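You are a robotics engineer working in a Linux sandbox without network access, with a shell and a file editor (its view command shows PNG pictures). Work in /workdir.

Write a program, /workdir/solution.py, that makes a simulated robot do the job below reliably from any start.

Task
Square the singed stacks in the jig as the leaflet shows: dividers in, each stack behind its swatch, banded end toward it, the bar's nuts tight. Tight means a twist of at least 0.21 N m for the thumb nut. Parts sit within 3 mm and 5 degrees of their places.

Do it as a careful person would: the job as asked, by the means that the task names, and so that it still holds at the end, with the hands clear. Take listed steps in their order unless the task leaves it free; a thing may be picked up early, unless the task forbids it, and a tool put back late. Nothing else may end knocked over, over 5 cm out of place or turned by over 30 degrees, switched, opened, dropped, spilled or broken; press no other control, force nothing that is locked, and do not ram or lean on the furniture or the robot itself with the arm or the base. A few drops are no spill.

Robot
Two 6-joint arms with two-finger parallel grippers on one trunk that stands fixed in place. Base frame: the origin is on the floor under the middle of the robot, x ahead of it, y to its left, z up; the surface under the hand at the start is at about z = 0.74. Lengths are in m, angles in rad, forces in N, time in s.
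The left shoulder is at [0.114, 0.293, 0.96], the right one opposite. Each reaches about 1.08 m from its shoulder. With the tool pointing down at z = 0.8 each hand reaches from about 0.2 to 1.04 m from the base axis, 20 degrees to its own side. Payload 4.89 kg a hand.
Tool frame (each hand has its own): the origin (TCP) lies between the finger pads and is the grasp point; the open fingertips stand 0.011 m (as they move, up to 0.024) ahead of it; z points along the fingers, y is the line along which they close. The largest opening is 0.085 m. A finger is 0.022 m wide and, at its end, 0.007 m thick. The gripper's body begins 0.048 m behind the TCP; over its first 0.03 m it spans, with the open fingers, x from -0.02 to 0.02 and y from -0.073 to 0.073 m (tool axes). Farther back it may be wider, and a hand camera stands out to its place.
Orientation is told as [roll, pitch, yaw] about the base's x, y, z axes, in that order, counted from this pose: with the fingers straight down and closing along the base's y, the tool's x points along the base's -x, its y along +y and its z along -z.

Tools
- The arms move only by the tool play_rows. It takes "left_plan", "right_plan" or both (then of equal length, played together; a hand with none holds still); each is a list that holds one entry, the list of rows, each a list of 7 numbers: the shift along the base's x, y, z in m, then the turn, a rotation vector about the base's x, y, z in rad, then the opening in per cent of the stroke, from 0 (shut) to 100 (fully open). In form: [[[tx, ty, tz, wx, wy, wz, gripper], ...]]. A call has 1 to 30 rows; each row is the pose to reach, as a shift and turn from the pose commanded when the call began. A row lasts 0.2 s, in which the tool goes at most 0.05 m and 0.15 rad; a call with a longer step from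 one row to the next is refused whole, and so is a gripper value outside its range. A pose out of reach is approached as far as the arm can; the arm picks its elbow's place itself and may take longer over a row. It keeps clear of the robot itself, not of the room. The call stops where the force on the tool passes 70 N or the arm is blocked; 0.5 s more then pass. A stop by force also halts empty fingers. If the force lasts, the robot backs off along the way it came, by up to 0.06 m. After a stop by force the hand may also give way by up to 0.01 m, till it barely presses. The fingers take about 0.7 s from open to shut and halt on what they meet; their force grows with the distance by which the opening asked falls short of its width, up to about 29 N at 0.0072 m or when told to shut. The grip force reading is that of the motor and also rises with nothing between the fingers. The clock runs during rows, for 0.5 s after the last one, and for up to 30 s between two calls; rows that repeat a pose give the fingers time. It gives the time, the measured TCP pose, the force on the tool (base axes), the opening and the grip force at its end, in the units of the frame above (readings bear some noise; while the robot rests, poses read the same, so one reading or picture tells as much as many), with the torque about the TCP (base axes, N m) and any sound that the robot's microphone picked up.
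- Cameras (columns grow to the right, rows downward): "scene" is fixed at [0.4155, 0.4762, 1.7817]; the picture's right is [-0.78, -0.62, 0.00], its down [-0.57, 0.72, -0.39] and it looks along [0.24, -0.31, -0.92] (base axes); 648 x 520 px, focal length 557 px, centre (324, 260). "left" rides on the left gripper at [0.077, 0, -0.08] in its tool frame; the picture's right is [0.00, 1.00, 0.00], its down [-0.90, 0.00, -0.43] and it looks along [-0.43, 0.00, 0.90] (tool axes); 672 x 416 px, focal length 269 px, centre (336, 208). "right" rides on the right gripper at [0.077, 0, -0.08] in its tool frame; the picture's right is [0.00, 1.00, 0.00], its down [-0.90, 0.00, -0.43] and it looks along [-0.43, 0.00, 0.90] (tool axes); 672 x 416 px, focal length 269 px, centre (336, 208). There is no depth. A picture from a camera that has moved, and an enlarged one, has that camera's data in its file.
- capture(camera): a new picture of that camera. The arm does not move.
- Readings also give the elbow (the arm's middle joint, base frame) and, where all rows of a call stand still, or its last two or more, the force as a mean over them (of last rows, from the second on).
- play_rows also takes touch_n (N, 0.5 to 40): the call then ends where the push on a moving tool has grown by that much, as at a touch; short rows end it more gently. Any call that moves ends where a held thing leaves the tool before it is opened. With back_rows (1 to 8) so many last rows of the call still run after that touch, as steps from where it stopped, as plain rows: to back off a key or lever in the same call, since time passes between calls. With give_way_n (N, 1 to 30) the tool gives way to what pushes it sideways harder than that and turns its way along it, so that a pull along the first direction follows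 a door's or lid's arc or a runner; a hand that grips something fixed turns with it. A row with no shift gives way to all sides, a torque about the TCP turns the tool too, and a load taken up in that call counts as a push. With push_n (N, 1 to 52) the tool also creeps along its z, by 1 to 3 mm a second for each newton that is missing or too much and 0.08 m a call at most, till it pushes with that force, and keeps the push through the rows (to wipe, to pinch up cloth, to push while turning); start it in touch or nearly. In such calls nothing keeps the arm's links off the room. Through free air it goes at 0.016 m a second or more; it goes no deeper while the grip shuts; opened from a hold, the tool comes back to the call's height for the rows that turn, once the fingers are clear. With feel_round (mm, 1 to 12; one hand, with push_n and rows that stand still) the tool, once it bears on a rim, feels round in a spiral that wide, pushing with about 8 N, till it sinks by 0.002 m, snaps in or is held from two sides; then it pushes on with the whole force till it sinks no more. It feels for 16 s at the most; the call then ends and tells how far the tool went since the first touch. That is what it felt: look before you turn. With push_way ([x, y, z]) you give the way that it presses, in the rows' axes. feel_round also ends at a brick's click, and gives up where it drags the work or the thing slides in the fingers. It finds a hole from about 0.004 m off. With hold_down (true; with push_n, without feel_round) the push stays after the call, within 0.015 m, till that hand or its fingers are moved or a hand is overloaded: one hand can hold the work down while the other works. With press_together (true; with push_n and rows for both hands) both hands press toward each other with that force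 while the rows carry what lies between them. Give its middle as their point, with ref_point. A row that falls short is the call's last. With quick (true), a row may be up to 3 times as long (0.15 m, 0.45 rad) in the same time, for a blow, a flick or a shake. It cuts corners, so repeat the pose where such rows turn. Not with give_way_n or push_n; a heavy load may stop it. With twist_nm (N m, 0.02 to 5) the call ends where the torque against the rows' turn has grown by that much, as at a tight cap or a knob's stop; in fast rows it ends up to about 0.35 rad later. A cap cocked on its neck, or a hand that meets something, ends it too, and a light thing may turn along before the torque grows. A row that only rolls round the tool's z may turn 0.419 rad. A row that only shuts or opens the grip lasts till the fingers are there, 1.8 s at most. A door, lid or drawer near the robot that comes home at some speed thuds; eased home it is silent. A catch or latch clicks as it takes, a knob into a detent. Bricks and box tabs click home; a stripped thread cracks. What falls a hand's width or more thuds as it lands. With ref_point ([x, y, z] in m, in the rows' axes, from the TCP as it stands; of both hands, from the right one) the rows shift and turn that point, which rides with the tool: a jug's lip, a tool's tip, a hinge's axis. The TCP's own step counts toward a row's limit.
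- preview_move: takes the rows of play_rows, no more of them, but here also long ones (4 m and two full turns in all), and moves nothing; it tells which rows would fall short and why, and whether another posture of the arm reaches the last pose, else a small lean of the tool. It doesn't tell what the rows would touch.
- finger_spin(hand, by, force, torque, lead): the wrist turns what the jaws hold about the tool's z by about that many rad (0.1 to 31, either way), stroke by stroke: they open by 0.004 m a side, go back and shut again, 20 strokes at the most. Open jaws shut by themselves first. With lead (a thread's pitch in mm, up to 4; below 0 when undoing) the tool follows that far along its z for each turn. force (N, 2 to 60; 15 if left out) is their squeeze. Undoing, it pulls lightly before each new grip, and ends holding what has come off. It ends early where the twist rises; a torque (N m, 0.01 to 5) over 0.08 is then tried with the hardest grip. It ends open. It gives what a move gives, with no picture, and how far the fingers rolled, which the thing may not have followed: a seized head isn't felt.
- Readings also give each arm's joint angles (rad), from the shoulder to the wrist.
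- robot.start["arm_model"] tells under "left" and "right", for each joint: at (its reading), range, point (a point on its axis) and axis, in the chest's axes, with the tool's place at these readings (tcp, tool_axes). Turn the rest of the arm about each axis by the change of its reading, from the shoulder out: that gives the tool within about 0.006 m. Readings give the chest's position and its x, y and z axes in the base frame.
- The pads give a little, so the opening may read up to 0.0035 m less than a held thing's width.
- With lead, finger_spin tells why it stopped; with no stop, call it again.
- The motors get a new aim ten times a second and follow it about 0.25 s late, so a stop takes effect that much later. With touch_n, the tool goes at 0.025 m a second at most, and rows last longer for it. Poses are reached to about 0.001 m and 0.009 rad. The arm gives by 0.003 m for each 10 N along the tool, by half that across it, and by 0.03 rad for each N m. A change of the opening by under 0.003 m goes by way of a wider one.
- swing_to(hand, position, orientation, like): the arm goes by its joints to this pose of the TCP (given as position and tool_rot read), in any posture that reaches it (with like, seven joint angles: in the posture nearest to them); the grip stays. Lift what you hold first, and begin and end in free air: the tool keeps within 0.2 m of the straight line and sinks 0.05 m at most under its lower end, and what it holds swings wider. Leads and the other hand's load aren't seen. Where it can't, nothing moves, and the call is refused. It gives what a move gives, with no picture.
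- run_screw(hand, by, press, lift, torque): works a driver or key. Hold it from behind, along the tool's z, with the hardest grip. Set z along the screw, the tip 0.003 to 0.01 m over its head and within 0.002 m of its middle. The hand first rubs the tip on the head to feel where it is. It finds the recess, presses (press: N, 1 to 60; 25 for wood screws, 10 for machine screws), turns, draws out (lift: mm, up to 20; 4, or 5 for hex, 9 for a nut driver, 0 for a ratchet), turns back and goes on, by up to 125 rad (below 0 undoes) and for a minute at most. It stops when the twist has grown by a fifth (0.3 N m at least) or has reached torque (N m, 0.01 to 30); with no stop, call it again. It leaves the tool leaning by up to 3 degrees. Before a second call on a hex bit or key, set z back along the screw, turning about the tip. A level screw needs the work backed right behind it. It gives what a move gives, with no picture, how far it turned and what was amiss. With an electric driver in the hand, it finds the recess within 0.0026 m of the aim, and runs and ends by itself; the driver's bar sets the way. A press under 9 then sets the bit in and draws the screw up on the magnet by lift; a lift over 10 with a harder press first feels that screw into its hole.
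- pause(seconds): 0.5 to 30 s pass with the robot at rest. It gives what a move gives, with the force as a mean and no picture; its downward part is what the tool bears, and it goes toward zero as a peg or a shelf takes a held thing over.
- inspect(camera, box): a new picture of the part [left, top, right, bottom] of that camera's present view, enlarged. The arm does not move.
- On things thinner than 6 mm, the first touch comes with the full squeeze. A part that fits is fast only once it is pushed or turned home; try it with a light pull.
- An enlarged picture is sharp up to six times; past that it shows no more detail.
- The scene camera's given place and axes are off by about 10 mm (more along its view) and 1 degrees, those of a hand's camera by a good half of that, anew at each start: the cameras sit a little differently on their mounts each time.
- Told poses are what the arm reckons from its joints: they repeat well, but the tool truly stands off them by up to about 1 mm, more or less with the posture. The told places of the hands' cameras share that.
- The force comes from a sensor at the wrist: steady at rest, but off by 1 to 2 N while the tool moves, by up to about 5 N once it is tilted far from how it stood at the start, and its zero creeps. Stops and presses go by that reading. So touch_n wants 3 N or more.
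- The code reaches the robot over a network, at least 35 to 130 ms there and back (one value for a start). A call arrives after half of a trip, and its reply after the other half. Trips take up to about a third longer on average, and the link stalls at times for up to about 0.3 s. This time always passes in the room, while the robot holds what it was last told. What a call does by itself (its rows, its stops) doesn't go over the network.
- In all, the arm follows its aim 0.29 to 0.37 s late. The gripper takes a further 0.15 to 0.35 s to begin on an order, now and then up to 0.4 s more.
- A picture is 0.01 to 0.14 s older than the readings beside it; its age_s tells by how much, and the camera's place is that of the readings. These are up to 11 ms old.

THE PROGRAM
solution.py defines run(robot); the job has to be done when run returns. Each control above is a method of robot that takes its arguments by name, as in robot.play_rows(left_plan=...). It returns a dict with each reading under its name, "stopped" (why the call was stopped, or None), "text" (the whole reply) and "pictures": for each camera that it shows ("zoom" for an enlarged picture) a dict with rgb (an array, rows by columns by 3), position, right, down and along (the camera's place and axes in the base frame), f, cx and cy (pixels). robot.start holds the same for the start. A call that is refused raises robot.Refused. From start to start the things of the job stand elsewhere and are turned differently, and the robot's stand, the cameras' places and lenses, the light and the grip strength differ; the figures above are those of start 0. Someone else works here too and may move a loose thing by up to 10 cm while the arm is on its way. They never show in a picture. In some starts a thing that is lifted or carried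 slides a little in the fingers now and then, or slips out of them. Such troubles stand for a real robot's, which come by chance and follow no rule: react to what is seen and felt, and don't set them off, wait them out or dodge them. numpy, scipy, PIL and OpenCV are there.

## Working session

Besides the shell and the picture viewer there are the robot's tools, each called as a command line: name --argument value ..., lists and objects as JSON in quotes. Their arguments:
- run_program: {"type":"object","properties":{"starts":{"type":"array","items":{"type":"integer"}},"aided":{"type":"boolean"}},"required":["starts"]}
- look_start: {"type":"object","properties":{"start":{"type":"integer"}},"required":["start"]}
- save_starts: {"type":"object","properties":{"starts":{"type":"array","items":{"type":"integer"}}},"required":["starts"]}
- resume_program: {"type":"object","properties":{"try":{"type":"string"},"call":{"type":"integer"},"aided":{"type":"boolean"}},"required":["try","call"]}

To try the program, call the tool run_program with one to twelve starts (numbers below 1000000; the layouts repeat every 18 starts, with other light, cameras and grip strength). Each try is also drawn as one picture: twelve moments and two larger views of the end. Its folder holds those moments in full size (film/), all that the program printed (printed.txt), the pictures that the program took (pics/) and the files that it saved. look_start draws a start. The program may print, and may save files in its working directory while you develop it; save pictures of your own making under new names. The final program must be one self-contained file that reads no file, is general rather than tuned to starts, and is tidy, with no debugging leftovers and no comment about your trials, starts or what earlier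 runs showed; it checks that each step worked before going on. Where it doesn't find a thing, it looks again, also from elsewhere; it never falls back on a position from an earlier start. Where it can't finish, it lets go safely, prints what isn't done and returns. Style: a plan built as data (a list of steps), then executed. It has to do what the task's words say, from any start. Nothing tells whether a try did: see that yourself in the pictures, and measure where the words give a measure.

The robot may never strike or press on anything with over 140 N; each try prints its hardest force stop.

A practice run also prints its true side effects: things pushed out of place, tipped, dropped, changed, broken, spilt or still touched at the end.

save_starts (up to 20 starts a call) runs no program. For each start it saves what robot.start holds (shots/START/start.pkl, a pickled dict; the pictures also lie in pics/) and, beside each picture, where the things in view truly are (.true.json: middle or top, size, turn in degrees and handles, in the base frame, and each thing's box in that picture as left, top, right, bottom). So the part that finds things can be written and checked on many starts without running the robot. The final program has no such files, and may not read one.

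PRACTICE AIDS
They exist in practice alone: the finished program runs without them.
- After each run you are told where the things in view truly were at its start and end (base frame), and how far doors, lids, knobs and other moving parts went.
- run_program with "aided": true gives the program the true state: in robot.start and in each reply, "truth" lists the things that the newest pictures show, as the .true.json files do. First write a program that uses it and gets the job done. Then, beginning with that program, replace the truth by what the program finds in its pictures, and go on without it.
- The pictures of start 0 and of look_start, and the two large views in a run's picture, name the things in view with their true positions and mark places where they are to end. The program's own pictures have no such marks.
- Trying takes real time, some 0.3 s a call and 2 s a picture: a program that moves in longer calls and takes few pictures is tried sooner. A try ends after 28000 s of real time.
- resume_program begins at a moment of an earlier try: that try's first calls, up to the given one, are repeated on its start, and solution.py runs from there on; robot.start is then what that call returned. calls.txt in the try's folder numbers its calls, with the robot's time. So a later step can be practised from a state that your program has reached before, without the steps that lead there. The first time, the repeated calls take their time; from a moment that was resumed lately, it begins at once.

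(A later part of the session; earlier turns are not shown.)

```bash
cd /workdir && cat src/30_arm.py src/40_plan.py
```

```text
# --------------------------------------------------------------------- arm

class Arm:
    """One arm: its reach, its moves and its latest readings."""

    STROKE = 0.0852

    def __init__(self, robot, side):
        self.robot, self.side = robot, side
        self.reply = robot.start
        self.opening = self.width
        model = robot.start["arm_model"][side]
        points = np.array(model["point"]) + robot.start["chest position"]
        axes, tcp = np.array(model["axis"]), np.add(model["tcp"], robot.start["chest position"])
        wrist = points[6] + axes[6] * ((points[5] - points[6]) @ axes[6])
        self.base = points[0]
        self.upper, self.fore = (np.linalg.norm(np.cross(points[j] - points[i], axes[1])) for i, j in ((1, 3), (3, 4)))
        self.wrist_length = abs((wrist - points[4]) @ axes[5])
        self.hand_length = np.linalg.norm(wrist - tcp)
        self.sideways = (wrist - self.base) @ axes[1]
        self.roll_limit = model["range"][6][1]

    def reading(self, name):
        return self.reply[f"{self.side}_{name}"]

    @property
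    def pose(self):
        rotation = Rotation.from_euler("xyz", self.reading("tool_rot")).as_matrix()
        return pose(self.reading("position"), rotation) @ POINTING_DOWN

    @property
    def width(self):
        return self.reading("grip_width")

    def posture(self, tool):
        """For a tool pose: reach to spare, the last joint's angle, and points along wrist and forearm."""
        x_axis, _, z_axis, tcp = tool[:3].T
        wrist = tcp - self.hand_length * z_axis
        out = wrist - self.base
        bearing = np.arctan2(out[1], out[0]) - np.arcsin(np.clip(self.sideways / np.hypot(*out[:2]), -1, 1))
        across = np.array([-np.sin(bearing), np.cos(bearing), 0])
        link = unit(np.cross(z_axis, across))
        bend = wrist - self.wrist_length * link
        hinge = bend - across * self.sideways
        spare = self.upper + self.fore - np.linalg.norm(hinge - self.base)
        roll = np.arctan2(np.cross(link, x_axis) @ z_axis, -link @ x_axis)
        links = [wrist + 0.06 * z_axis, wrist, (wrist + bend) / 2, bend, (bend + hinge) / 2, hinge,
                 *(hinge + part * (self.base - hinge) for part in (0.1, 0.2, 0.3))]
        return spare, roll, np.array(links)

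    def reaches(self, tool, spare=0.003):
        has, roll, _ = self.posture(tool)
        return has > spare and abs(roll) < self.roll_limit - 0.1

    def within_reach(self, tool):
        """The pose, drawn toward the shoulder as far as the arm's reach asks."""
        inward = unit((self.base - tool[:3, 3]) * (1, 1, 0))
        return shift(*inward * 1.2 * max(0, 0.002 - self.posture(tool)[0])) @ tool

    def route(self, start, goal, stride=1.0):
        """Tool poses along a straight line, yawing the way round that the last joint allows."""
        def split(tool):
            yaw = np.arctan2(-tool[0, 1], tool[1, 1])
            return yaw, turn(z=-yaw) @ pose(rotation=tool[:3, :3])

        (yaw, tilt), (goal_yaw, goal_tilt) = split(start), split(goal)
        sweep = wrap(goal_yaw - yaw)
        sweep += 2 * np.pi * round((self.posture(goal)[1] - self.posture(start)[1] - sweep) / (2 * np.pi))
        lean, way = rotvec(goal_tilt @ tilt.T), goal[:3, 3] - start[:3, 3]
        rows = max(np.linalg.norm(way) / 0.045, (abs(sweep) + np.linalg.norm(lean)) / 0.14) / stride
        pace = np.ones(int(rows) + 2)
        pace[0] = pace[-1] = 0.5
        return [pose(start[:3, 3] + part * way) @ turn(z=yaw + part * sweep) @ turn(*(part * lean)) @ tilt
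                for part in np.cumsum(pace) / pace.sum()]

    def call(self, control, **arguments):
        self.reply = getattr(self.robot, control)(**arguments)
        return self.reply["stopped"] or next((name for name in self.reply if "out of reach" in name), None)

    def play(self, rows, **options):
        """Plays rows of shift and turn at the present opening; tells why they were stopped, if they were."""
        percent = float(np.clip(100 * self.opening / self.STROKE, 0, 100))
        plan = [[*map(float, row), percent] for row in rows]
        return self.call("play_rows", **{f"{self.side}_plan": [plan]}, **options)

    def follow(self, route, start=None):
        """Plays a route of tool poses. start is the present pose, where a picture told it more finely."""
        here = self.pose if start is None else start
        for first in range(0, len(route), 29):
            leg = route[first:first + 29]
            rows = [[*(tool[:3, 3] - here[:3, 3]), *rotvec(tool @ inverse(here))] for tool in leg]
            stopped = self.play(rows + rows[-1:])
            if stopped:
                raise Setback(f"the arm was stopped on its way: {stopped}")
            here = leg[-1]

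    def move(self, goal, start=None, stride=1.0):
        self.follow(self.route(self.pose if start is None else start, goal, stride), start)

    def lower(self, legs, touch):
        """Goes down by legs of (depth, step) until the push grows by touch. Tells whether it did."""
        steps = [np.full(count, depth / count) for depth, step in legs if depth > 0
                 for count in [int(np.ceil(depth / step))]]
        steps = np.concatenate(steps)
        for first in range(0, len(steps), 30):
            if self.play([[0, 0, -depth, 0, 0, 0] for depth in np.cumsum(steps[first:first + 30])], touch_n=touch):
                return True
        return False

    def grip(self, opening):
        self.opening = opening
        self.play([[0] * 6] * 4)


# -------------------------------------------------------- room and grasps

class Terrain:
    """How high things stand over each millimetre of the table."""

    def __init__(self, things):
        corners = np.vstack([thing.corners for thing in things])[:, :2]
        self.origin = corners.min(0) - 40 * MM
        self.heights = np.zeros(self.cells(corners.max(0) + 40 * MM)[::-1], np.float32)
        self.grown = {}
        for thing in things:
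            for cloud, planes in zip(thing.shape.solids.clouds, thing.shape.solids.planes):
                self.add(carry(thing.pose, cloud), planes @ inverse(thing.pose))

    def cells(self, places):
        return np.rint((places - self.origin) / MM).astype(np.int32)

    def add(self, corners, planes):
        cells = self.cells(corners[:, :2])
        low, high = cells.min(0), cells.max(0) + 1
        covered = cv2.fillConvexPoly(np.zeros((high - low)[::-1], np.uint8), cv2.convexHull(cells - low), 1)
        x, y = np.meshgrid(*(self.origin[axis] + np.arange(low[axis], high[axis]) * MM for axis in (0, 1)))
        tops = np.min([-(a * x + b * y + d) / c for a, b, c, d in planes if c > 0.1], 0)
        patch = self.heights[low[1]:high[1], low[0]:high[0]]
        np.maximum(patch, covered * np.minimum(tops, corners[:, 2].max()), out=patch, casting="unsafe")

    def shortfall(self, points, margin_mm):
        """How far the points must rise to clear everything by the margin; below 0 if they do."""
        if margin_mm not in self.grown:
            kernel = cv2.getStructuringElement(cv2.MORPH_ELLIPSE, (2 * margin_mm + 1,) * 2)
            self.grown[margin_mm] = cv2.dilate(self.heights, kernel)
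        columns, rows = np.clip(self.cells(points[:, :2]), 0, np.array(self.heights.shape[::-1]) - 1).T
        return (self.grown[margin_mm][rows, columns] + margin_mm * MM - points[:, 2]).max()

    def margin(self, points):
        """The widest of a few margins, in mm, that the points keep."""
        return next((margin for margin in (6, 4, 2, 1) if self.shortfall(points, margin) < 0), 0)


@dataclass
class Grasp:
    """The tool's pose in a thing's frame, the thing's width there, and how awkward the grasp is."""
    hold: np.ndarray
    width: float
    cost: float


HEFT = {"divider": 0.35, "stack": 0.6, "bar": 0.6, "nut": 0.0}
BLINDNESS = {"divider": 1.5, "stack": 1.5, "bar": 8.0}
CENTRE_OF_MASS = {"divider": 0.0, "stack": -7.5 * MM, "bar": 0.0, "nut": 0.0}


@functools.lru_cache
def grasps(shape):
    """Grasps across a standing thing's thickness, the handiest first."""
    width = shape.high[0] - shape.low[0]
    tip = finger_reach(width)
    pad = block(span(10 * MM, 2 * MM), [0], tip - np.arange(1, 38, 2) * MM)
    if shape is NUT:
        return [Grasp(shift(z=tip + 4 * MM) @ turn(z=yaw * DEG) @ POINTING_DOWN, width, 0) for yaw in range(0, 360, 15)]
    ends = [point for point, tangent in zip(*shape.outline) if abs(tangent[0]) > 0.9 and 0.08 < abs(point[1]) < 0.13]
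    found = []
    for y, lean, half_turn in itertools.product(span(shape.high[1] - 14 * MM, 6 * MM), span(70, 5), (0, 1)):
        if abs(lean) < 40 and lean % 10:
            continue
        column = block([0], [y], np.arange(0, 0.12, 0.5 * MM))
        top = column[shape.solids.distance(column) < 1e-6][:, 2].max()
        depths = [-11 * np.sin(abs(lean) * DEG) + 12 * (1 - np.cos(lean * DEG))] if shape is BAR else [0, 5, 10, 15, 20, 25]
        for depth in np.multiply(depths, MM):
            hold = (shift(0, y, top - depth) @ turn(x=lean * DEG) @ turn(z=(half_turn + 0.5) * np.pi)
                    @ POINTING_DOWN @ shift(z=12 * MM - tip))
            points = carry(hold, pad)
            touching = points[shape.solids.distance(points) < 0]
            if len(touching) < 40 or points[:, 2].min() < 1.5 * MM:
                continue
            spread = np.linalg.norm(touching - touching.mean(0), axis=1).mean()
            lever = abs(touching[:, 1].mean() - CENTRE_OF_MASS[shape.name])
            sights = carry(inverse(hold), ends) - (77 * MM, 0, -80 * MM)
            angles = np.arctan2(sights[:, 0], sights[:, 2]) / DEG
            slant = unit(ends[angles.argmax()] - carry(hold, (77 * MM, 0, -80 * MM)))[1]
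            blind = BLINDNESS[shape.name] * (1 if angles.max() > 8 else min(1, 1.5 * slant ** 2)) + 0.3 * (angles.min() < -60)
            cost = (HEFT[shape.name] * (lever / spread / 2) ** 1.5 + (lean / 40) ** 2 + blind
                    + 3.5 * (1 - len(touching) / len(pad)))
            found.append(Grasp(hold, width, cost))
    return sorted(found, key=lambda grasp: grasp.cost)


MARGIN_COST = {6: 0, 4: 0.2, 2: 0.7, 1: 2.0, 0: np.inf}
PLAY_TO_TAKE, PLAY_TO_LEAVE = 9 * MM, 5 * MM


def pose_cost(arm, terrain, tool, width, play):
    """How tight it is for the arm to work the fingers at this pose and to rise from it; inf if it cannot."""
    if not (arm.reaches(tool) and arm.reaches(shift(z=0.13) @ tool)):
        return np.inf
    spare, _, links = arm.posture(tool)
    if terrain.shortfall((links[:, None] + JOINT_BALL).reshape(-1, 3), 6) > 0:
        return np.inf
    hand = carry(tool, hand_points(round(width / MM), round((width + play) / MM)))
    return MARGIN_COST[terrain.margin(hand)] + max(0, 1 - spare / 0.015)


def best_grasp(arm, thing, others, seats):
    """The handiest (cost, grasp, seat) for moving a thing to one of the seats; None if there is none."""
    terrain, best = Terrain(others), None
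    for grasp in grasps(thing.shape):
        if best and grasp.cost >= best[0]:
            break
        cost = grasp.cost + pose_cost(arm, terrain, thing.pose @ grasp.hold, grasp.width, PLAY_TO_TAKE)
        if cost >= (best[0] if best else np.inf) or thing.shape.solids.distance(carry(grasp.hold, HAND_BODY)).min() < 5 * MM:
            continue
        for seat in seats:
            total = cost + pose_cost(arm, terrain, seat @ grasp.hold, grasp.width, PLAY_TO_LEAVE)
            total += 0.05 * np.linalg.norm(rotvec(inverse(thing.pose) @ seat))
            if total < (best[0] if best else np.inf):
                best = total, grasp, seat
    return best
```

```bash
cd /workdir && cat src/50_job.py; cat dev/debug.py
```

```text
# --------------------------------------------------------------------- job

PARTS = [(DIVIDER, "red")] * 3 + [(STACK, colour) for colour in ("blue", "brown", "black", "grey")] \
    + [(NUT, "brass")] * 2 + [(BAR, "steel")]
SURE = 0.56
LOOK_Z = 1.06
PARKED = shift(0.34, -0.38, 1.15) @ POINTING_DOWN
# Distance and bearing (degrees) from the shoulder.
LOOKOUTS = [(0.52, -5), (0.76, 5), (0.74, -22), (0.58, -52), (0.55, -32)]
MORE_LOOKOUTS = [(0.66, -58), (0.4, -40), (0.66, -38), (0.79, -8), (0.65, 22)]
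# Yaw, pitch and roll in degrees.
SIDES = [(-135, 10, 0), (-80, -20, 0), (-45, 25, 0), (0, 0, 22), (45, -15, 0), (120, 15, 0)]


class Job:
    """What is known of the table, and the steps of the work."""

    def __init__(self, robot):
        self.robot = robot
        self.arm, self.idle = Arm(robot, "left"), Arm(robot, "right")
        self.camera = Camera(inverse(self.arm.pose) @ camera_pose(robot.start["pictures"]["left"]))
        self.things, self.jig, self.bays = [], None, {}
        self.held = self.in_hand = None

    def others(self, thing):
        return [other for other in self.things if other is not thing]

    # ---- moving and looking

    def clear_heights(self, route):
        """For each tool pose, the TCP's height at which the arm and its load clear everything."""
        if not self.things:
            return np.full(len(route), LOOK_Z)
        terrain = Terrain(self.others(self.held))
        body = hand_points(*(5 * round(opening / 0.005) for opening in (self.arm.width, max(self.arm.opening, 0.015))))
        if self.held:
            body = np.vstack([body, carry(self.in_hand, self.held.shape.skin)])
        joints = [(self.arm.posture(tool)[2][:, None] + JOINT_BALL).reshape(-1, 3) for tool in route]
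        return np.array([tool[2, 3] + terrain.shortfall(np.vstack([carry(tool, body), balls]), 14)
                         for tool, balls in zip(route, joints)])

    def travel(self, goal):
        """Goes straight up, across over whatever stands between, and straight down to a tool pose."""
        start = self.arm.pose
        route = [start] + self.arm.route(start, goal, 0.21)
        heights = np.maximum(maximum_filter1d(self.clear_heights(route), 9), [tool[2, 3] for tool in route])
        heights = np.minimum(np.maximum.accumulate(heights), np.maximum.accumulate(heights[::-1])[::-1])
        steps = np.arange(len(route))
        heights = (heights - 6 * MM * np.abs(steps[:, None] - steps)).max(1)
        across = [self.arm.within_reach(raised(route[step], heights[step])) for step in [*steps[:-1:4], -1]]
        self.arm.follow(self.arm.route(start, across[0]) + across + self.arm.route(across[-1], goal))

    def look(self, zoom=1.0):
        if zoom == 1:
            picture = self.robot.capture(camera="left")["pictures"]["left"]
        else:
            centre = np.array([self.robot.start["pictures"]["left"][name] for name in ("cx", "cy")])
            box = np.r_[centre - centre / zoom, centre + centre / zoom].round().astype(int).tolist()
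            picture = self.robot.inspect(camera="left", box=box)["pictures"]["zoom"]
        return View(picture, self.camera, self.arm.width)

    def look_at(self, target, yaw, pitch=10 * DEG, roll=0.0, height=LOOK_Z, zoom=1.0):
        """Takes a picture centred on a point, leaning outward as far as the arm's reach asks."""
        outward = unit(np.cross(target - self.arm.base, UP))
        for lean in np.arange(0, 60, 5) * DEG:
            tool = turn(*(outward * lean)) @ turn(z=yaw) @ turn(x=roll) @ turn(y=pitch) @ POINTING_DOWN
            _, _, sightline, eye = (tool @ self.camera.mount)[:3].T
            tool[:3, 3] = target - eye + sightline * (height + eye[2] - target[2]) / min(sightline[2], -0.3)
            if self.arm.reaches(tool, 0.02):
                self.travel(tool)
                break
        return self.look(zoom)

    def look_round(self, lookouts):
        views = []
        for distance, bearing in lookouts:
            tool = shift(*self.arm.base[:2], 1.15) @ turn(z=bearing * DEG) @ shift(x=distance) @ POINTING_DOWN
            self.travel(tool)
            views.append(self.look())
            self.mounts.append(untwist(inverse(self.camera.mount) @ inverse(self.arm.pose) @ views[-1].told))
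        return views

    def cells(self, centre=None, radius=1.1):
        """Places on the table to search: round a centre, or all within the arm's reach."""
        cells = block(span(radius, 7 * MM), span(radius, 7 * MM))
        cells = cells[np.linalg.norm(cells, axis=1) < radius] + (self.arm.base if centre is None else centre)[:2]
        return cells[cells[:, 0] > 0.2]

    # ---- finding things

    def survey(self):
        """Clears the idle arm away, finds the jig, calibrates the camera on it, and finds the parts."""
        self.idle.move(raised(self.idle.pose, PARKED[2, 3]))
        self.idle.move(PARKED)
        self.mounts = []
        views = self.look_round(LOOKOUTS)
        self.camera.mount = self.camera.mount @ twist(np.mean(self.mounts, 0))
        self.camera.grey = grey_of(views)
        close_views = self.find_jig(views) or self.find_jig(self.look_round(MORE_LOOKOUTS))
        if not close_views:
            raise GiveUp("the jig is not to be seen")
        self.read_swatches(close_views)
        missing = self.find_parts(PARTS + [(LEAFLET, "white")], views, self.cells(self.jig.middle, 0.56))
        if missing:
            missing = self.find_parts(missing, views + self.look_round(MORE_LOOKOUTS), self.cells())
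        for shape, colour in missing:
            if shape is not LEAFLET:
                raise GiveUp(f"a {colour} {shape.name} is not to be seen")

    def find_jig(self, views):
        """Finds the jig and calibrates the camera on it. Returns the close views taken, if that worked."""
        stances = [shift(z=TABLE_Z + rise) for rise in span(15 * MM, 15 * MM)]
        guesses = [(sight(Thing(JIG, "wooden", place @ turn(z=angle)), view, 15 * MM), view) for view in views
                   for place in search(JIG, "wooden", [view], self.cells(), stances, 1) for angle in (0, np.pi)]
        if not guesses:
            return None
        (jig, _), _ = max(guesses, key=lambda guess: guess[0][1] * len(guess[1].visible_edges(guess[0][0], [])[0]))
        target = np.r_[jig.pose[:2, 3], TABLE_Z + 0.04]
        close_views = [self.look_at(target, *np.multiply(side, DEG), zoom=1.5) for side in SIDES]
        results = []
        for angle in (0, np.pi):
            self.camera.error = pose()
            guess = Thing(JIG, "wooden", shift(*target[:2], TABLE_Z) @ turn(z=heading(jig.pose) + angle))
            results.append((np.median(calibrate(guess, close_views + views)), guess, self.camera.error))
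        share, self.jig, self.camera.error = max(results, key=lambda result: result[0])
        if share < 0.6:
            self.camera.error = pose()
            return None
        self.things.append(self.jig)
        return close_views

    def read_swatches(self, views):
        """Tells from the swatches' colours which stack belongs in which bay."""
        def match(colour, bay):
            spots = carry(self.jig.pose, block(bay + span(9, 3), [-97], [WALL + 0.2]) * MM)
            marks = [view.likeness(colour)[rows[shown], columns[shown]] for view in views
                     for rows, columns, shown in [view.lookup(view.project(spots))]]
            return np.concatenate(marks).mean()

        colours = [colour for shape, colour in PARTS if shape is STACK]
        matches = {(colour, bay): match(colour, bay) for colour in colours for bay in BAYS}
        order = max(itertools.permutations(colours), key=lambda order: sum(matches[pair] for pair in zip(order, BAYS)))
        self.bays = dict(zip(order, BAYS))

    def find_parts(self, wanted, views, cells):
        """Adds the wanted things that the views show; returns those that they do not."""
        missing, candidates = [], {}
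        for shape, colour in wanted:
            if (shape, colour) not in candidates:
                stances = [shift(z=self.jig.pose[2, 3] + rise) for rise in (0, BOARD)[:1 + (shape is not LEAFLET)]]
                candidates[shape, colour] = detect(shape, colour, views, cells, self.things, stances)
            found = [thing for certainty, thing in candidates[shape, colour] if certainty > (0.3 if shape is LEAFLET else SURE)
                     and thing not in self.things and not overlaps(thing, self.things)]
            self.things += found[:1]
            missing += [] if found else [(shape, colour)]
        return missing

    def find_again(self, thing):
        """Looks for a thing that is not where it was: first round that place, then everywhere."""
        bearing = np.arctan2(*(thing.middle - self.arm.base)[1::-1])
        views = [self.look_at(thing.middle, bearing + side) for side in (-0.8, 0.8)]
        stances = [shift(z=self.jig.pose[2, 3] + rise) for rise in (0, BOARD)]
        for cells, lookouts in ((self.cells(thing.middle, 0.16), []), (self.cells(), LOOKOUTS)):
            views += self.look_round(lookouts)
            found = detect(thing.shape, thing.colour, views, cells, self.others(thing), stances)
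            found = [match for certainty, match in found if certainty > SURE and not overlaps(match, self.others(thing))]
            if found:
                thing.pose = found[0].pose
                return
        raise GiveUp(f"the {thing} is lost")

    def refit(self, thing, views, leeway=STANDING):
        """Refits a thing that should be where it was. Tells whether the views show it there."""
        known = thing.pose
        if fit(thing, views, self.things, leeway) * tint(thing, views, self.things) > SURE:
            return True
        thing.pose = known
        return False

    # ---- taking and placing

    def seats(self, thing):
        """The poses, in the jig's frame, in which a thing may end."""
        if thing.shape is STACK:
            return [shift(self.bays[thing.colour] * MM, 0, FLOOR * MM)]
        if thing.shape is BAR:
            return [shift(0, STUDS[0][1] * MM, SHOULDER * MM) @ turn(z=side * np.pi / 2) for side in (-1, 1)]
        if thing.shape is DIVIDER:
            seats = [shift(x * MM, 0, FLOOR * MM) @ turn(z=angle) for x in SLOTS for angle in (0, np.pi)]
        else:
            seats = [shift(x * MM, y * MM, SHOULDER * MM + BAR.high[2]) for x, y in STUDS]
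        taken = [other.seat[:3, 3] for other in self.others(thing) if other.shape is thing.shape and other.seat is not None]
        return [seat for seat in seats if not any(np.allclose(seat[:3, 3], place) for place in taken)]

    def plan(self, thing):
        angles = np.arange(0, 360, 30 if thing.shape is NUT else 360) * DEG
        seats = [self.jig.pose @ seat @ turn(z=angle) for seat in self.seats(thing) for angle in angles]
        return best_grasp(self.arm, thing, self.others(thing), seats)

    def take(self, thing):
        """Grips a thing and lifts it clear of what stands round it. Returns the seat that it is to go to."""
        self.arm.opening = self.arm.STROKE
        for _ in range(5):
            choice = self.plan(thing)
            if not choice:
                raise Setback(f"there is no room to take the {thing}")
            _, grasp, seat = choice
            believed = thing.pose
            tool = believed @ grasp.hold
            hover = raised(tool, max(*self.clear_heights([tool]), thing.corners[:, 2].max() + 0.06))
            self.travel(hover)
            view = self.look()
            if not self.refit(thing, [view]):
                self.find_again(thing)
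            if np.abs(thing.corners - carry(believed, thing.shape.solids.corners)).max() < 4 * MM:
                break
        else:
            raise Setback(f"the {thing} does not stay put")
        tool = thing.pose @ grasp.hold
        self.arm.opening = grasp.width + PLAY_TO_TAKE
        self.arm.move(raised(tool, hover[2, 3]), start=view.tool)
        self.arm.grip(self.arm.opening)
        if self.arm.lower([(hover[2, 3] - tool[2, 3], 5 * MM)], touch=6):
            raise Setback(f"the fingers met something on their way to the {thing}")
        self.arm.grip(0)
        self.held, self.in_hand = thing, inverse(grasp.hold)
        self.check_grip()
        self.arm.move(raised(self.arm.pose, self.arm.pose[2, 3] + 20 * MM), stride=0.2)
        self.check_grip()
        return inverse(self.jig.pose) @ seat

    def check_grip(self):
        width = self.held.shape.high[0] - self.held.shape.low[0]
        if not -5 * MM < self.arm.width - width < 2 * MM:
            raise Setback(f"the {self.held} is not in the fingers as it should be")

    def see_load(self):
        """Measures in one picture how the load sits in the fingers and where the jig is. Returns the tool's pose."""
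        self.check_grip()
        view, thing = self.look(), self.held
        thing.pose = expected = view.tool @ self.in_hand
        leeway = freedom(1, 5, 3, 0.3, 0.3, 0.3) if thing.shape is NUT else freedom(1, 5, 5, 3, 0.3, 0.3)
        if fit(thing, [view], [], leeway, radii=(1.6, 0.9, 0.6)) < 0.8:
            thing.pose = expected
            slides = nudges(x=span(6 * MM, 6 * MM), z=span(6 * MM, 6 * MM), about_y=span(5 * DEG, 5 * DEG))
            best_fit(thing, [view], [], view.tool @ slides @ self.in_hand, freedom(1, 15, 15, 10, 0.3, 0.3))
        self.in_hand = inverse(view.tool) @ thing.pose
        return view.tool

    def line_up(self, seat, rise):
        """Brings the load to rest straight over its seat."""
        self.travel(shift(z=rise) @ self.jig.pose @ seat @ inverse(self.in_hand))
        for _ in range(4):
            tool = self.see_load()
            goal = shift(z=rise) @ self.jig.pose @ seat
            miss = np.abs(self.held.corners - carry(goal, self.held.shape.solids.corners)).max()
            self.arm.move(goal @ inverse(self.in_hand), start=tool, stride=0.3)
            if miss < 2 * MM:
                return
        raise Setback(f"the {self.held} keeps sliding in the fingers")

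    def let_go(self):
        """Opens the fingers a little and rises clear."""
        width = self.arm.width if self.held is None else self.held.shape.high[0] - self.held.shape.low[0]
        self.arm.grip(min(width + PLAY_TO_LEAVE, self.arm.STROKE))
        if self.held:
            self.held.pose, self.held = self.arm.pose @ self.in_hand, None
        here = self.arm.pose
        self.arm.move(raised(here, max(*self.clear_heights([here]), here[2, 3] + 0.03)), stride=0.4)
        self.arm.grip(self.arm.STROKE)

    def misfit(self, thing, seat):
        """How far a thing is from a seat, in m and in rad."""
        error = inverse(self.jig.pose @ seat) @ thing.pose
        return np.linalg.norm(carry(error, thing.shape.middle) - thing.shape.middle), np.linalg.norm(rotvec(error))

    def put(self, thing):
        """Takes a divider, a stack or the bar, sets it in its seat and checks that it sits there."""
        seat = self.take(thing)
        mouth = {DIVIDER: WALL - FLOOR, STACK: DIVIDER.high[2] / MM, BAR: STUD_TIP - SHOULDER}[thing.shape] * MM
        for offset in (0, 0, 2.5, -2.5, 5, -5) if thing.shape is BAR else (0, 0, 0):
            self.line_up(seat @ shift(y=offset * MM), mouth + 8 * MM)
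            self.arm.lower([(16 * MM, 2 * MM), (mouth - 11 * MM, 5 * MM), (6 * MM, 1 * MM)], touch=7)
            self.check_grip()
            if (inverse(self.jig.pose @ seat) @ self.arm.pose @ self.in_hand)[2, 3] < 2.5 * MM:
                break
        else:
            raise Setback(f"the {thing} does not go in")
        self.let_go()
        self.check_seat(thing, seat)

    def check_seat(self, thing, seat):
        """Looks from two heights whether a thing sits in its seat."""
        yaw = np.arctan2(-self.arm.pose[0, 1], self.arm.pose[1, 1])
        views = [self.look(), self.look_at(thing.middle, yaw, height=1.02)]
        self.refit(self.jig, views)
        thing.pose = self.jig.pose @ seat
        starts = thing.pose @ nudges(y=span(5 * MM, 5 * MM), z=[0, 5 * MM])
        if best_fit(thing, views, self.things, starts, freedom(3, 10, 3, 1.5, 1, 1)) < SURE:
            raise Setback(f"the {thing} is not where it was put")
        distance, angle = self.misfit(thing, seat)
        if distance > 2.8 * MM or angle > 3 * DEG:
            raise Setback(f"the {thing} sits {distance / MM:.1f} mm and {angle / DEG:.1f} degrees off")
        thing.seat = seat

    def screw(self, nut):
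        seat = self.take(nut)
        mouth = STUD_TIP * MM - seat[2, 3]
        for _ in range(3):
            self.line_up(seat, mouth + 5 * MM)
            self.arm.lower([(mouth + 2 * MM, 0.7 * MM)], touch=4)
            self.check_grip()
            if (inverse(self.jig.pose @ seat) @ self.arm.pose @ self.in_hand)[2, 3] < mouth - 3 * MM:
                break
        else:
            raise Setback(f"the {nut} does not go onto its stud")
        for _ in range(6):
            stopped = self.arm.call("finger_spin", hand="left", by=31, lead=1.25, torque=0.3)
            if stopped:
                break
        self.let_go()
        self.check_seat(nut, seat)

    def fit_part(self, shape, colour):
        waiting = [thing for thing in self.things if thing.shape is shape and thing.colour == colour and thing.seat is None]
        (self.screw if shape is NUT else self.put)(max(waiting, key=lambda thing: np.linalg.norm(thing.middle - self.arm.base)))


PLAN = [
    ("look over the table", Job.survey),
    ("first divider", Job.fit_part, DIVIDER, "red"),
    ("second divider", Job.fit_part, DIVIDER, "red"),
    ("third divider", Job.fit_part, DIVIDER, "red"),
    ("blue stack", Job.fit_part, STACK, "blue"),
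    ("black stack", Job.fit_part, STACK, "black"),
    ("brown stack", Job.fit_part, STACK, "brown"),
    ("grey stack", Job.fit_part, STACK, "grey"),
    ("clamp bar", Job.fit_part, BAR, "steel"),
    ("first thumb nut", Job.fit_part, NUT, "brass"),
    ("second thumb nut", Job.fit_part, NUT, "brass"),
]


def run(robot):
    job = Job(robot)
    for name, step, *arguments in PLAN:
        try:
            step(job, *arguments)
        except (Setback, GiveUp) as trouble:
            print(name, trouble)
            job.arm.call("pause", seconds=2)
            job.arm.opening = max(job.arm.width, 0.01) if job.arm.width < 0.005 else 0
            job.arm.move(job.arm.within_reach(raised(job.arm.pose, 1.1)))
            if job.arm.width < 0.012:
                job.held = None
                job.arm.grip(0.0852)
                job.look_round(LOOKOUTS)
                for side in SIDES[::2]:
                    job.look_at(job.jig.middle, side[0] * DEG)
            return


# ---- debug hooks
import time as _time, pickle as _pickle, traceback as _tb
np.set_printoptions(precision=1, suppress=True, linewidth=200)
_LOG = []; _J = [None]; _N = [0]; _OUT = []
_print = print
def print(*a):
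    s = ' '.join(map(str, a)); _print(s[:160]); _OUT.append('** ' + s)
def _p(*a): _OUT.append(' '.join(map(str, a)))
def _six(m): return untwist(m) / freedom(1, 1, 1, 1, 1, 1)
def _wrap(owner, name, after):
    f = owner[name] if isinstance(owner, dict) else getattr(owner, name)
    def g(*a, **k):
        r = f(*a, **k); after(r, *a, **k); return r
    if isinstance(owner, dict): owner[name] = g
    else: setattr(owner, name, g)
def _call(r, arm, control, **k):
    q = arm.reply; opts = {a: b for a, b in k.items() if 'plan' not in a}
    n = [len(b[0]) for a, b in k.items() if 'plan' in a]
    _p(f'   [{_N[0]}] t={q["t"]:.0f} {control[:4]} {arm.side[0]} {n} {opts or ""} p={arm.pose[:3, 3] * 1e3} w={arm.width * 1e3:.1f} F={np.array(arm.reading("ft_force"))} T={np.array(arm.reading("ft_torque")) * 100} {r or ""}',
       {a: b for a, b in q.items() if not a.startswith(('left_', 'right_', 'chest', 'left joints', 'right joints')) and a not in ('t', 'text', 'stopped', 'pictures', 'arm_model', 'truth')} or '')
    _N[0] += 1
VERBOSE = True
_wrap(Arm, 'call', _call)
_pic = [0]
def _look(v, job, zoom=1):
    _LOG.append(dict(rgb=np.uint8(v.rgb), told=v.told, f=v.focal, c=v.centre, width=job.arm.width, mount=job.camera.mount, error=job.camera.error, grey=job.camera.grey,
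                     things=[(t.shape.name, t.colour, t.pose) for t in job.things], held=job.held and job.things.index(job.held), in_hand=job.in_hand))
    v.n = len(_LOG) - 1; _p(f'   [{_N[0]}] pic {v.n}'); _N[0] += 1
_wrap(Job, 'look', _look)
_depth = [0]
_fit = fit
def fit(thing, views, others, *a, **k):
    p = thing.pose; r = _fit(thing, views, others, *a, **k)
    if not _depth[0]: _p(f'  fit {thing} v{[v.n for v in views]} sup={r:.2f} tint={tint(thing, views, others):.2f} d={_six(inverse(p) @ thing.pose)}')
    return r
def _quiet(name, after):
    f = globals()[name]
    def g(*a, **k):
        _depth[0] += 1; t = _time.process_time()
        try: r = f(*a, **k)
        finally: _depth[0] -= 1
        if after and not _depth[0]: _p(f'  {name} {_time.process_time() - t:.1f}s', after(r, *a, **k))
        return r
    globals()[name] = g
_quiet('detect', lambda r, sh, c, *a: f'{c} {sh.name} ' + ' '.join(f'{q:.2f}{t.middle * 1e3}{heading(t.pose) / DEG:.0f}' for q, t in r[:4]))
_quiet('calibrate', lambda r, j, v: f'{r * 100} err={_six(v[0].camera.error)} jig={j.pose[:3, 3] * 1e3} {heading(j.pose) / DEG:.1f}')
_quiet('sight', None)
_quiet('best_fit', lambda r, t, v, o, *a: f'{t} v{[x.n for x in v]} sup={r:.2f} crisp={crispness(t, v, o):.2f}')
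def _bg(b, arm, thing, *a):
    if not b: return f'{thing} None'
    g = b[1]; z = g.hold[:3, 2]; tip = carry(g.hold, [0, 0, finger_reach(g.width)])
    return f'{thing} cost={b[0]:.1f} tip y={tip[1] * 1e3:.0f} z={tip[2] * 1e3:.0f} lean={np.arctan2(z[1], -z[2]) / DEG:.0f} cam={g.hold[1, 0]:.1f}'
_quiet('best_grasp', _bg)
_wrap(Job, 'misfit', lambda r, job, thing, seat: _p(f'  misfit {thing} {_six(inverse(job.jig.pose @ seat) @ thing.pose)}'))
_wrap(Job, 'see_load', lambda r, job, *a: _p(f'  load in tool {job.in_hand[:3, 3] * 1e3} in jig {(inverse(job.jig.pose) @ job.held.middle.reshape(3,1).tolist().__add__([[1]]))[:3,0] * 1e3} tilt {np.arcsin(job.held.pose[2, 1]) / DEG:.1f}'))
_wrap(Job, 'read_swatches', lambda r, job, v: _p(job.bays))
_init = Job.__init__
def _i(self, robot): _J[0] = self; _init(self, robot)
Job.__init__ = _i
_STATES = {}; _RESUME = None
def _save(job, key):
    _STATES[key] = dict(calls=_N[0], cam=(job.camera.mount, job.camera.error, job.camera.grey), bays=job.bays, opening=job.arm.opening,
                        things=[(t.shape.name, t.colour, t.pose, t.seat) for t in job.things])
    _p(f'== step {key} at call {_N[0]}')
def _restore(job, S):
    job.camera.mount, job.camera.error, job.camera.grey = S['cam']; job.bays = S['bays']; job.arm.opening = S['opening']; job.mounts = []
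    sh = {s.name: s for s in (JIG, DIVIDER, STACK, BAR, NUT, LEAFLET)}
    job.things = [Thing(sh[n], c, p, s) for n, c, p, s in S['things']]; job.jig = job.things[0]; _N[0] = S['calls']
def _stepper(k, step):
    def g(job, *a):
        if _RESUME and k < _RESUME[0]: return
        if _RESUME and k == _RESUME[0]: _restore(job, _RESUME[1])
        _save(job, k); return step(job, *a)
    return g
PLAN = [(e[0], _stepper(k, e[1]), *e[2:]) for k, e in enumerate(PLAN)]
_run = run
def run(robot):
    try: _run(robot)
    except Exception: print(_tb.format_exc()[-700:]); _print(_tb.format_exc()[-500:])
    finally:
        open('log.txt', 'w').write('\n'.join(_OUT) + '\n')
        for l in _LOG: l['rgb'] = cv2.imencode('.png', l['rgb'])[1]
        _pickle.dump(_LOG, open('log.pkl', 'wb')); _pickle.dump(_STATES, open('states.pkl', 'wb'))
```

```bash
cd /workdir && cat dev/lib.py dev/sub.py dev/resume.py dev/show.py dev/crop.py dev/brief.py dev/t7.py tmp/m.py; ls runs | tail -30; df -h . | tail -1; free -m; nproc
```

```text
import glob, pickle, time, sys, json
for _f in sorted(glob.glob('/workdir/src/[0-9]*.py')): exec(compile(open(_f).read(), _f, 'exec'))
from sheet import sheet
np.set_printoptions(precision=2, suppress=True, linewidth=170)
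KIND={'squaring jig':(JIG,'wooden'),'divider':(DIVIDER,'red'),'clamp bar':(BAR,'steel'),'thumb nut':(NUT,'brass')}
for _c in('black','blue','grey','brown'): KIND[_c+' lining stack']=(STACK,_c)
def true_things(T):
    out=[]
    for t in T:
        if t['name'] in KIND:
            sh,c=KIND[t['name']]
            out.append(Thing(sh,c,shift(*t['centre'][:2],t['centre'][2]-t['size'][2]/2)@turn(z=(t['yaw']+(90 if sh is BAR else 0))*DEG)))
    return out
def overlay(view,things,gain=1.0):
    im=np.clip(view.rgb*gain,0,255).astype(np.uint8)
    for t in things:
        p,_=view.visible_edges(t,things)
        for u in view.project(carry(t.pose,p)): im[int(round(u[1])),int(round(u[0]))]=(0,255,0)
    return im
SH={s.name:s for s in (JIG,DIVIDER,STACK,BAR,NUT,LEAFLET)}
def load(run):
    L=pickle.load(open(glob.glob(f'/workdir/runs/{run}*/log.pkl')[0],'rb')); return L
def mkview(l,cal=None):
    c=cal or l; cam=Camera(c['mount'],c['error'],c['grey']); t=l['told']
    rgb=cv2.imdecode(l['rgb'],1)
    return View(dict(rgb=rgb,position=t[:3,3],right=t[:3,0],down=t[:3,1],along=t[:3,2],f=l['f'],cx=l['c'][0]+.5,cy=l['c'][1]+.5),cam,l['width'])
def mkthings(l): return [Thing(SH[n],c,p) for n,c,p in l['things']]
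def sub(path, pairs):
    path='/workdir/'+path; s=open(path).read()
    for a,b in pairs:
        if isinstance(a,tuple):
            i=s.index(a[0]); j=s.index(a[1],i) if a[1] else len(s); s=s[:i]+b+s[j:]
        else:
            assert a in s,(path,a); s=s.replace(a,b)
    open(path,'w').write(s)
import sys,pickle,glob,os,base64
run,k=sys.argv[1],int(sys.argv[2])
S=pickle.load(open(glob.glob(f'/workdir/runs/{run}*/states.pkl')[0],'rb'))[k]
extra=open(sys.argv[3]).read() if len(sys.argv)>3 else ''
open('/workdir/dev/x.py','w').write(f"import base64\n_RESUME=({k},_pickle.loads(base64.b64decode({base64.b64encode(pickle.dumps(S))!r})))\n"+extra)
os.system('/workdir/build.sh dev/x.py'); print('call',S['calls'])
import sys; sys.path.insert(0,'/workdir/dev')
exec(open('/workdir/dev/lib.py').read())
run=sys.argv[1]; ids=[int(a) for a in sys.argv[2].split(',')]; opts=sys.argv[3] if len(sys.argv)>3 else ''
L=load(run); ims=[]
for i in ids:
    v=mkview(L[i]); g=1.5 if 'b' in opts else 1
    ims.append(overlay(v,mkthings(L[min(i+1,len(L)-1)]),g) if 'o' in opts else np.uint8(np.clip(v.rgb*g,0,255)))
    if ims[-1].shape[1]!=672: ims[-1]=cv2.resize(ims[-1],(672,416),interpolation=cv2.INTER_AREA)
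sheet(ims,'/workdir/tmp/a.png',cols=min(len(ids),3 if 's' in opts else 2),scale=0.66 if 's' in opts else (2 if 'L' in opts else 1),labels=ids)
import sys; sys.path.insert(0,'/workdir/dev')
exec(open('/workdir/dev/lib.py').read())
def crop(v,things,box,k=4,gain=1.0):
    x0,y0,x1,y1=box
    im=cv2.resize(np.uint8(np.clip(v.rgb[y0:y1,x0:x1]*gain,0,255)),None,fx=k,fy=k,interpolation=cv2.INTER_CUBIC)
    for t in things:
        p,_=v.visible_edges(t,things)
        for u in v.project(carry(t.pose,p)):
            cv2.circle(im,(int(round((u[0]-x0+.5)*k-.5)),int(round((u[1]-y0+.5)*k-.5))),1,(0,255,0),-1)
    return im
if __name__=='__main__':
    L=load(sys.argv[1]); ims=[]
    for spec in sys.argv[2:]:
        i,*box=map(int,spec.split(','))
        ims.append(crop(mkview(L[i]),mkthings(L[min(i+1,len(L)-1)]),box[:4],box[4] if len(box)>4 else 4))
    sheet(ims,'/workdir/tmp/a.png',cols=len(ims))
import sys,re,glob
for d in sys.argv[1:]:
  for f in sorted(glob.glob(f'/workdir/runs/{d}*/log.txt')):
    print('#####',f.split('/')[-2]); L=open(f).read().split('\n'); out=''
    for i,l in enumerate(L):
        if l.startswith('== step'): out+='\n'+l.split()[2]+'@'+l.split()[-1]+' '
        elif 'best_grasp' in l and 'best_grasp' not in L[i+1]: out+=re.sub(r'.*s (\w+) (\w+) cost=',r'\1 \2 c',l).replace('tip ','').replace('lean','L')+' '
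        elif 'load in tool' in l: out+='| '+re.sub(r'\s+',' ',re.sub(r'.*sup=(\S+) .*d=',r'\1',L[i-1]) if 'best_fit' not in L[i-1] else 'BF')+' '
        elif 'misfit' in l: out+='=> '+re.sub(r'\s+',' ',l[l.index('['):])+' '
        elif l.startswith('**'): out+=' '+l[:120]
        elif 'left the tool' in l: out+=' LEFT '
    print(out.strip())
from lib import *
class R: pass
t0=time.time(); print([len(grasps(s)) for s in (DIVIDER,STACK,BAR,NUT)],time.time()-t0, len(hand_points(16,25)))
def desc(g):
    z=g.hold[:3,2]; tip=carry(g.hold,[0,0,finger_reach(g.width)])
    return 'y%+.0f z%.0f l%+.0f c%s'%(tip[1]*1e3,tip[2]*1e3,np.arctan2(z[1],-z[2])/DEG,'+' if g.hold[1,0]>0 else '-')
for s in range(18):
    r=R(); r.start=pickle.load(open(f'../shots/{s}/start.pkl','rb')); arm=Arm(r,'left')
    TT={}
    for f in glob.glob(f'../shots/{s}/pics/*.true.json'):
        for t in json.load(open(f))['things']: TT[t['name']+str(t['centre'])]=t
    T=true_things(TT.values()); l=[t for t in TT.values() if t['name']=='squaring leaflet']
    if l: T.append(Thing(LEAFLET,'white',shift(*l[0]['centre'][:2],TABLE_Z)@turn(z=l[0]['yaw']*DEG)))
    jig=[t for t in T if t.shape is JIG][0]; t0=time.time(); o=''
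    slots=list(SLOTS)
    for t in sorted([t for t in T if t.shape is DIVIDER],key=lambda t:-np.linalg.norm(t.middle-arm.base)):
        b=best_grasp(arm,t,[u for u in T if u is not t],[jig.pose@shift(x*MM,0,FLOOR*MM)@turn(z=a) for x in slots for a in (0,np.pi)])
        if b: t.pose=b[2]; x=(inverse(jig.pose)@t.pose)[0,3]/MM; slots=[k for k in slots if abs(k-x)>1]; o+=' D%.1f %s @%.0f|'%(b[0],desc(b[1]),x)
        else: o+=' D NONE|'
    for c,x in (('blue',1),('black',0),('brown',3),('grey',2)):
        for t in [t for t in T if t.colour==c]:
            b=best_grasp(arm,t,[u for u in T if u is not t],[jig.pose@shift(BAYS[x]*MM,0,FLOOR*MM)])
            if b: t.pose=b[2]; o+=' %s%.1f %s|'%(c[:3],b[0],desc(b[1]))
            else: o+=' %s NONE|'%c
    for t in [t for t in T if t.shape is BAR]:
        b=best_grasp(arm,t,[u for u in T if u is not t],[jig.pose@shift(0,-0.004,SHOULDER*MM)@turn(z=a) for a in (np.pi/2,-np.pi/2)])
        o+=' bar%.1f %s'%(b[0],desc(b[1])) if b else ' bar NONE'
    print(s,'%.0fs'%(time.time()-t0),o)
import sys,resource; sys.path.insert(0,'/workdir/dev')
def rss(s): print(s, resource.getrusage(0).ru_maxrss//1024, 'MB', round(time.process_time(),1))
exec(open('/workdir/dev/lib.py').read())
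rss('import')
L=load('016_start25'); rss('load'); cal=L[12]
views=[mkview(l,cal) for l in L[:11]]; rss('views'); print([v.rgb.shape for v in views[4:6]])
cells=block(span(1.1, 7 * MM), span(1.1, 7 * MM)); cells=cells[np.linalg.norm(cells,axis=1)<1.1]+(0.06,0.42); cells=cells[cells[:,0]>0.2]
stances = [shift(z=TABLE_Z + rise) for rise in span(15 * MM, 15 * MM)]
p=search(JIG,'wooden',[views[2]],cells,stances,1); rss('search jig')
sight(Thing(JIG,'wooden',p[0]),views[2],15*MM); rss('sight')
T=mkthings(cal); c2=cells[np.linalg.norm(cells-T[0].middle[:2],axis=1)<0.56]
for sh,c in((DIVIDER,'red'),(STACK,'grey'),(BAR,'steel'),(LEAFLET,'white')):
    detect(sh,c,views[:5],c2,T[:1],[shift(z=0.741),shift(z=0.7495)]); rss(c)
008_start14
008_start15
008_start16
008_start4
008_start7
008_start8
009_start3
010_start3
011_start3
012_start3
013_start3
014_start18
014_start19
014_start20
014_start22
014_start23
014_start24
015_start22
016_start25
016_start26
016_start27
016_start28
016_start29
016_start30
016_start31
016_start32
016_start33
016_start34
016_start35
016_start39
/dev/vda        252G  2.6G   79G   4% /
               total        used        free      shared  buff/cache   available
Mem:            3987         375        3435          13         417        3611
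Swap:              0           0           0
2
```

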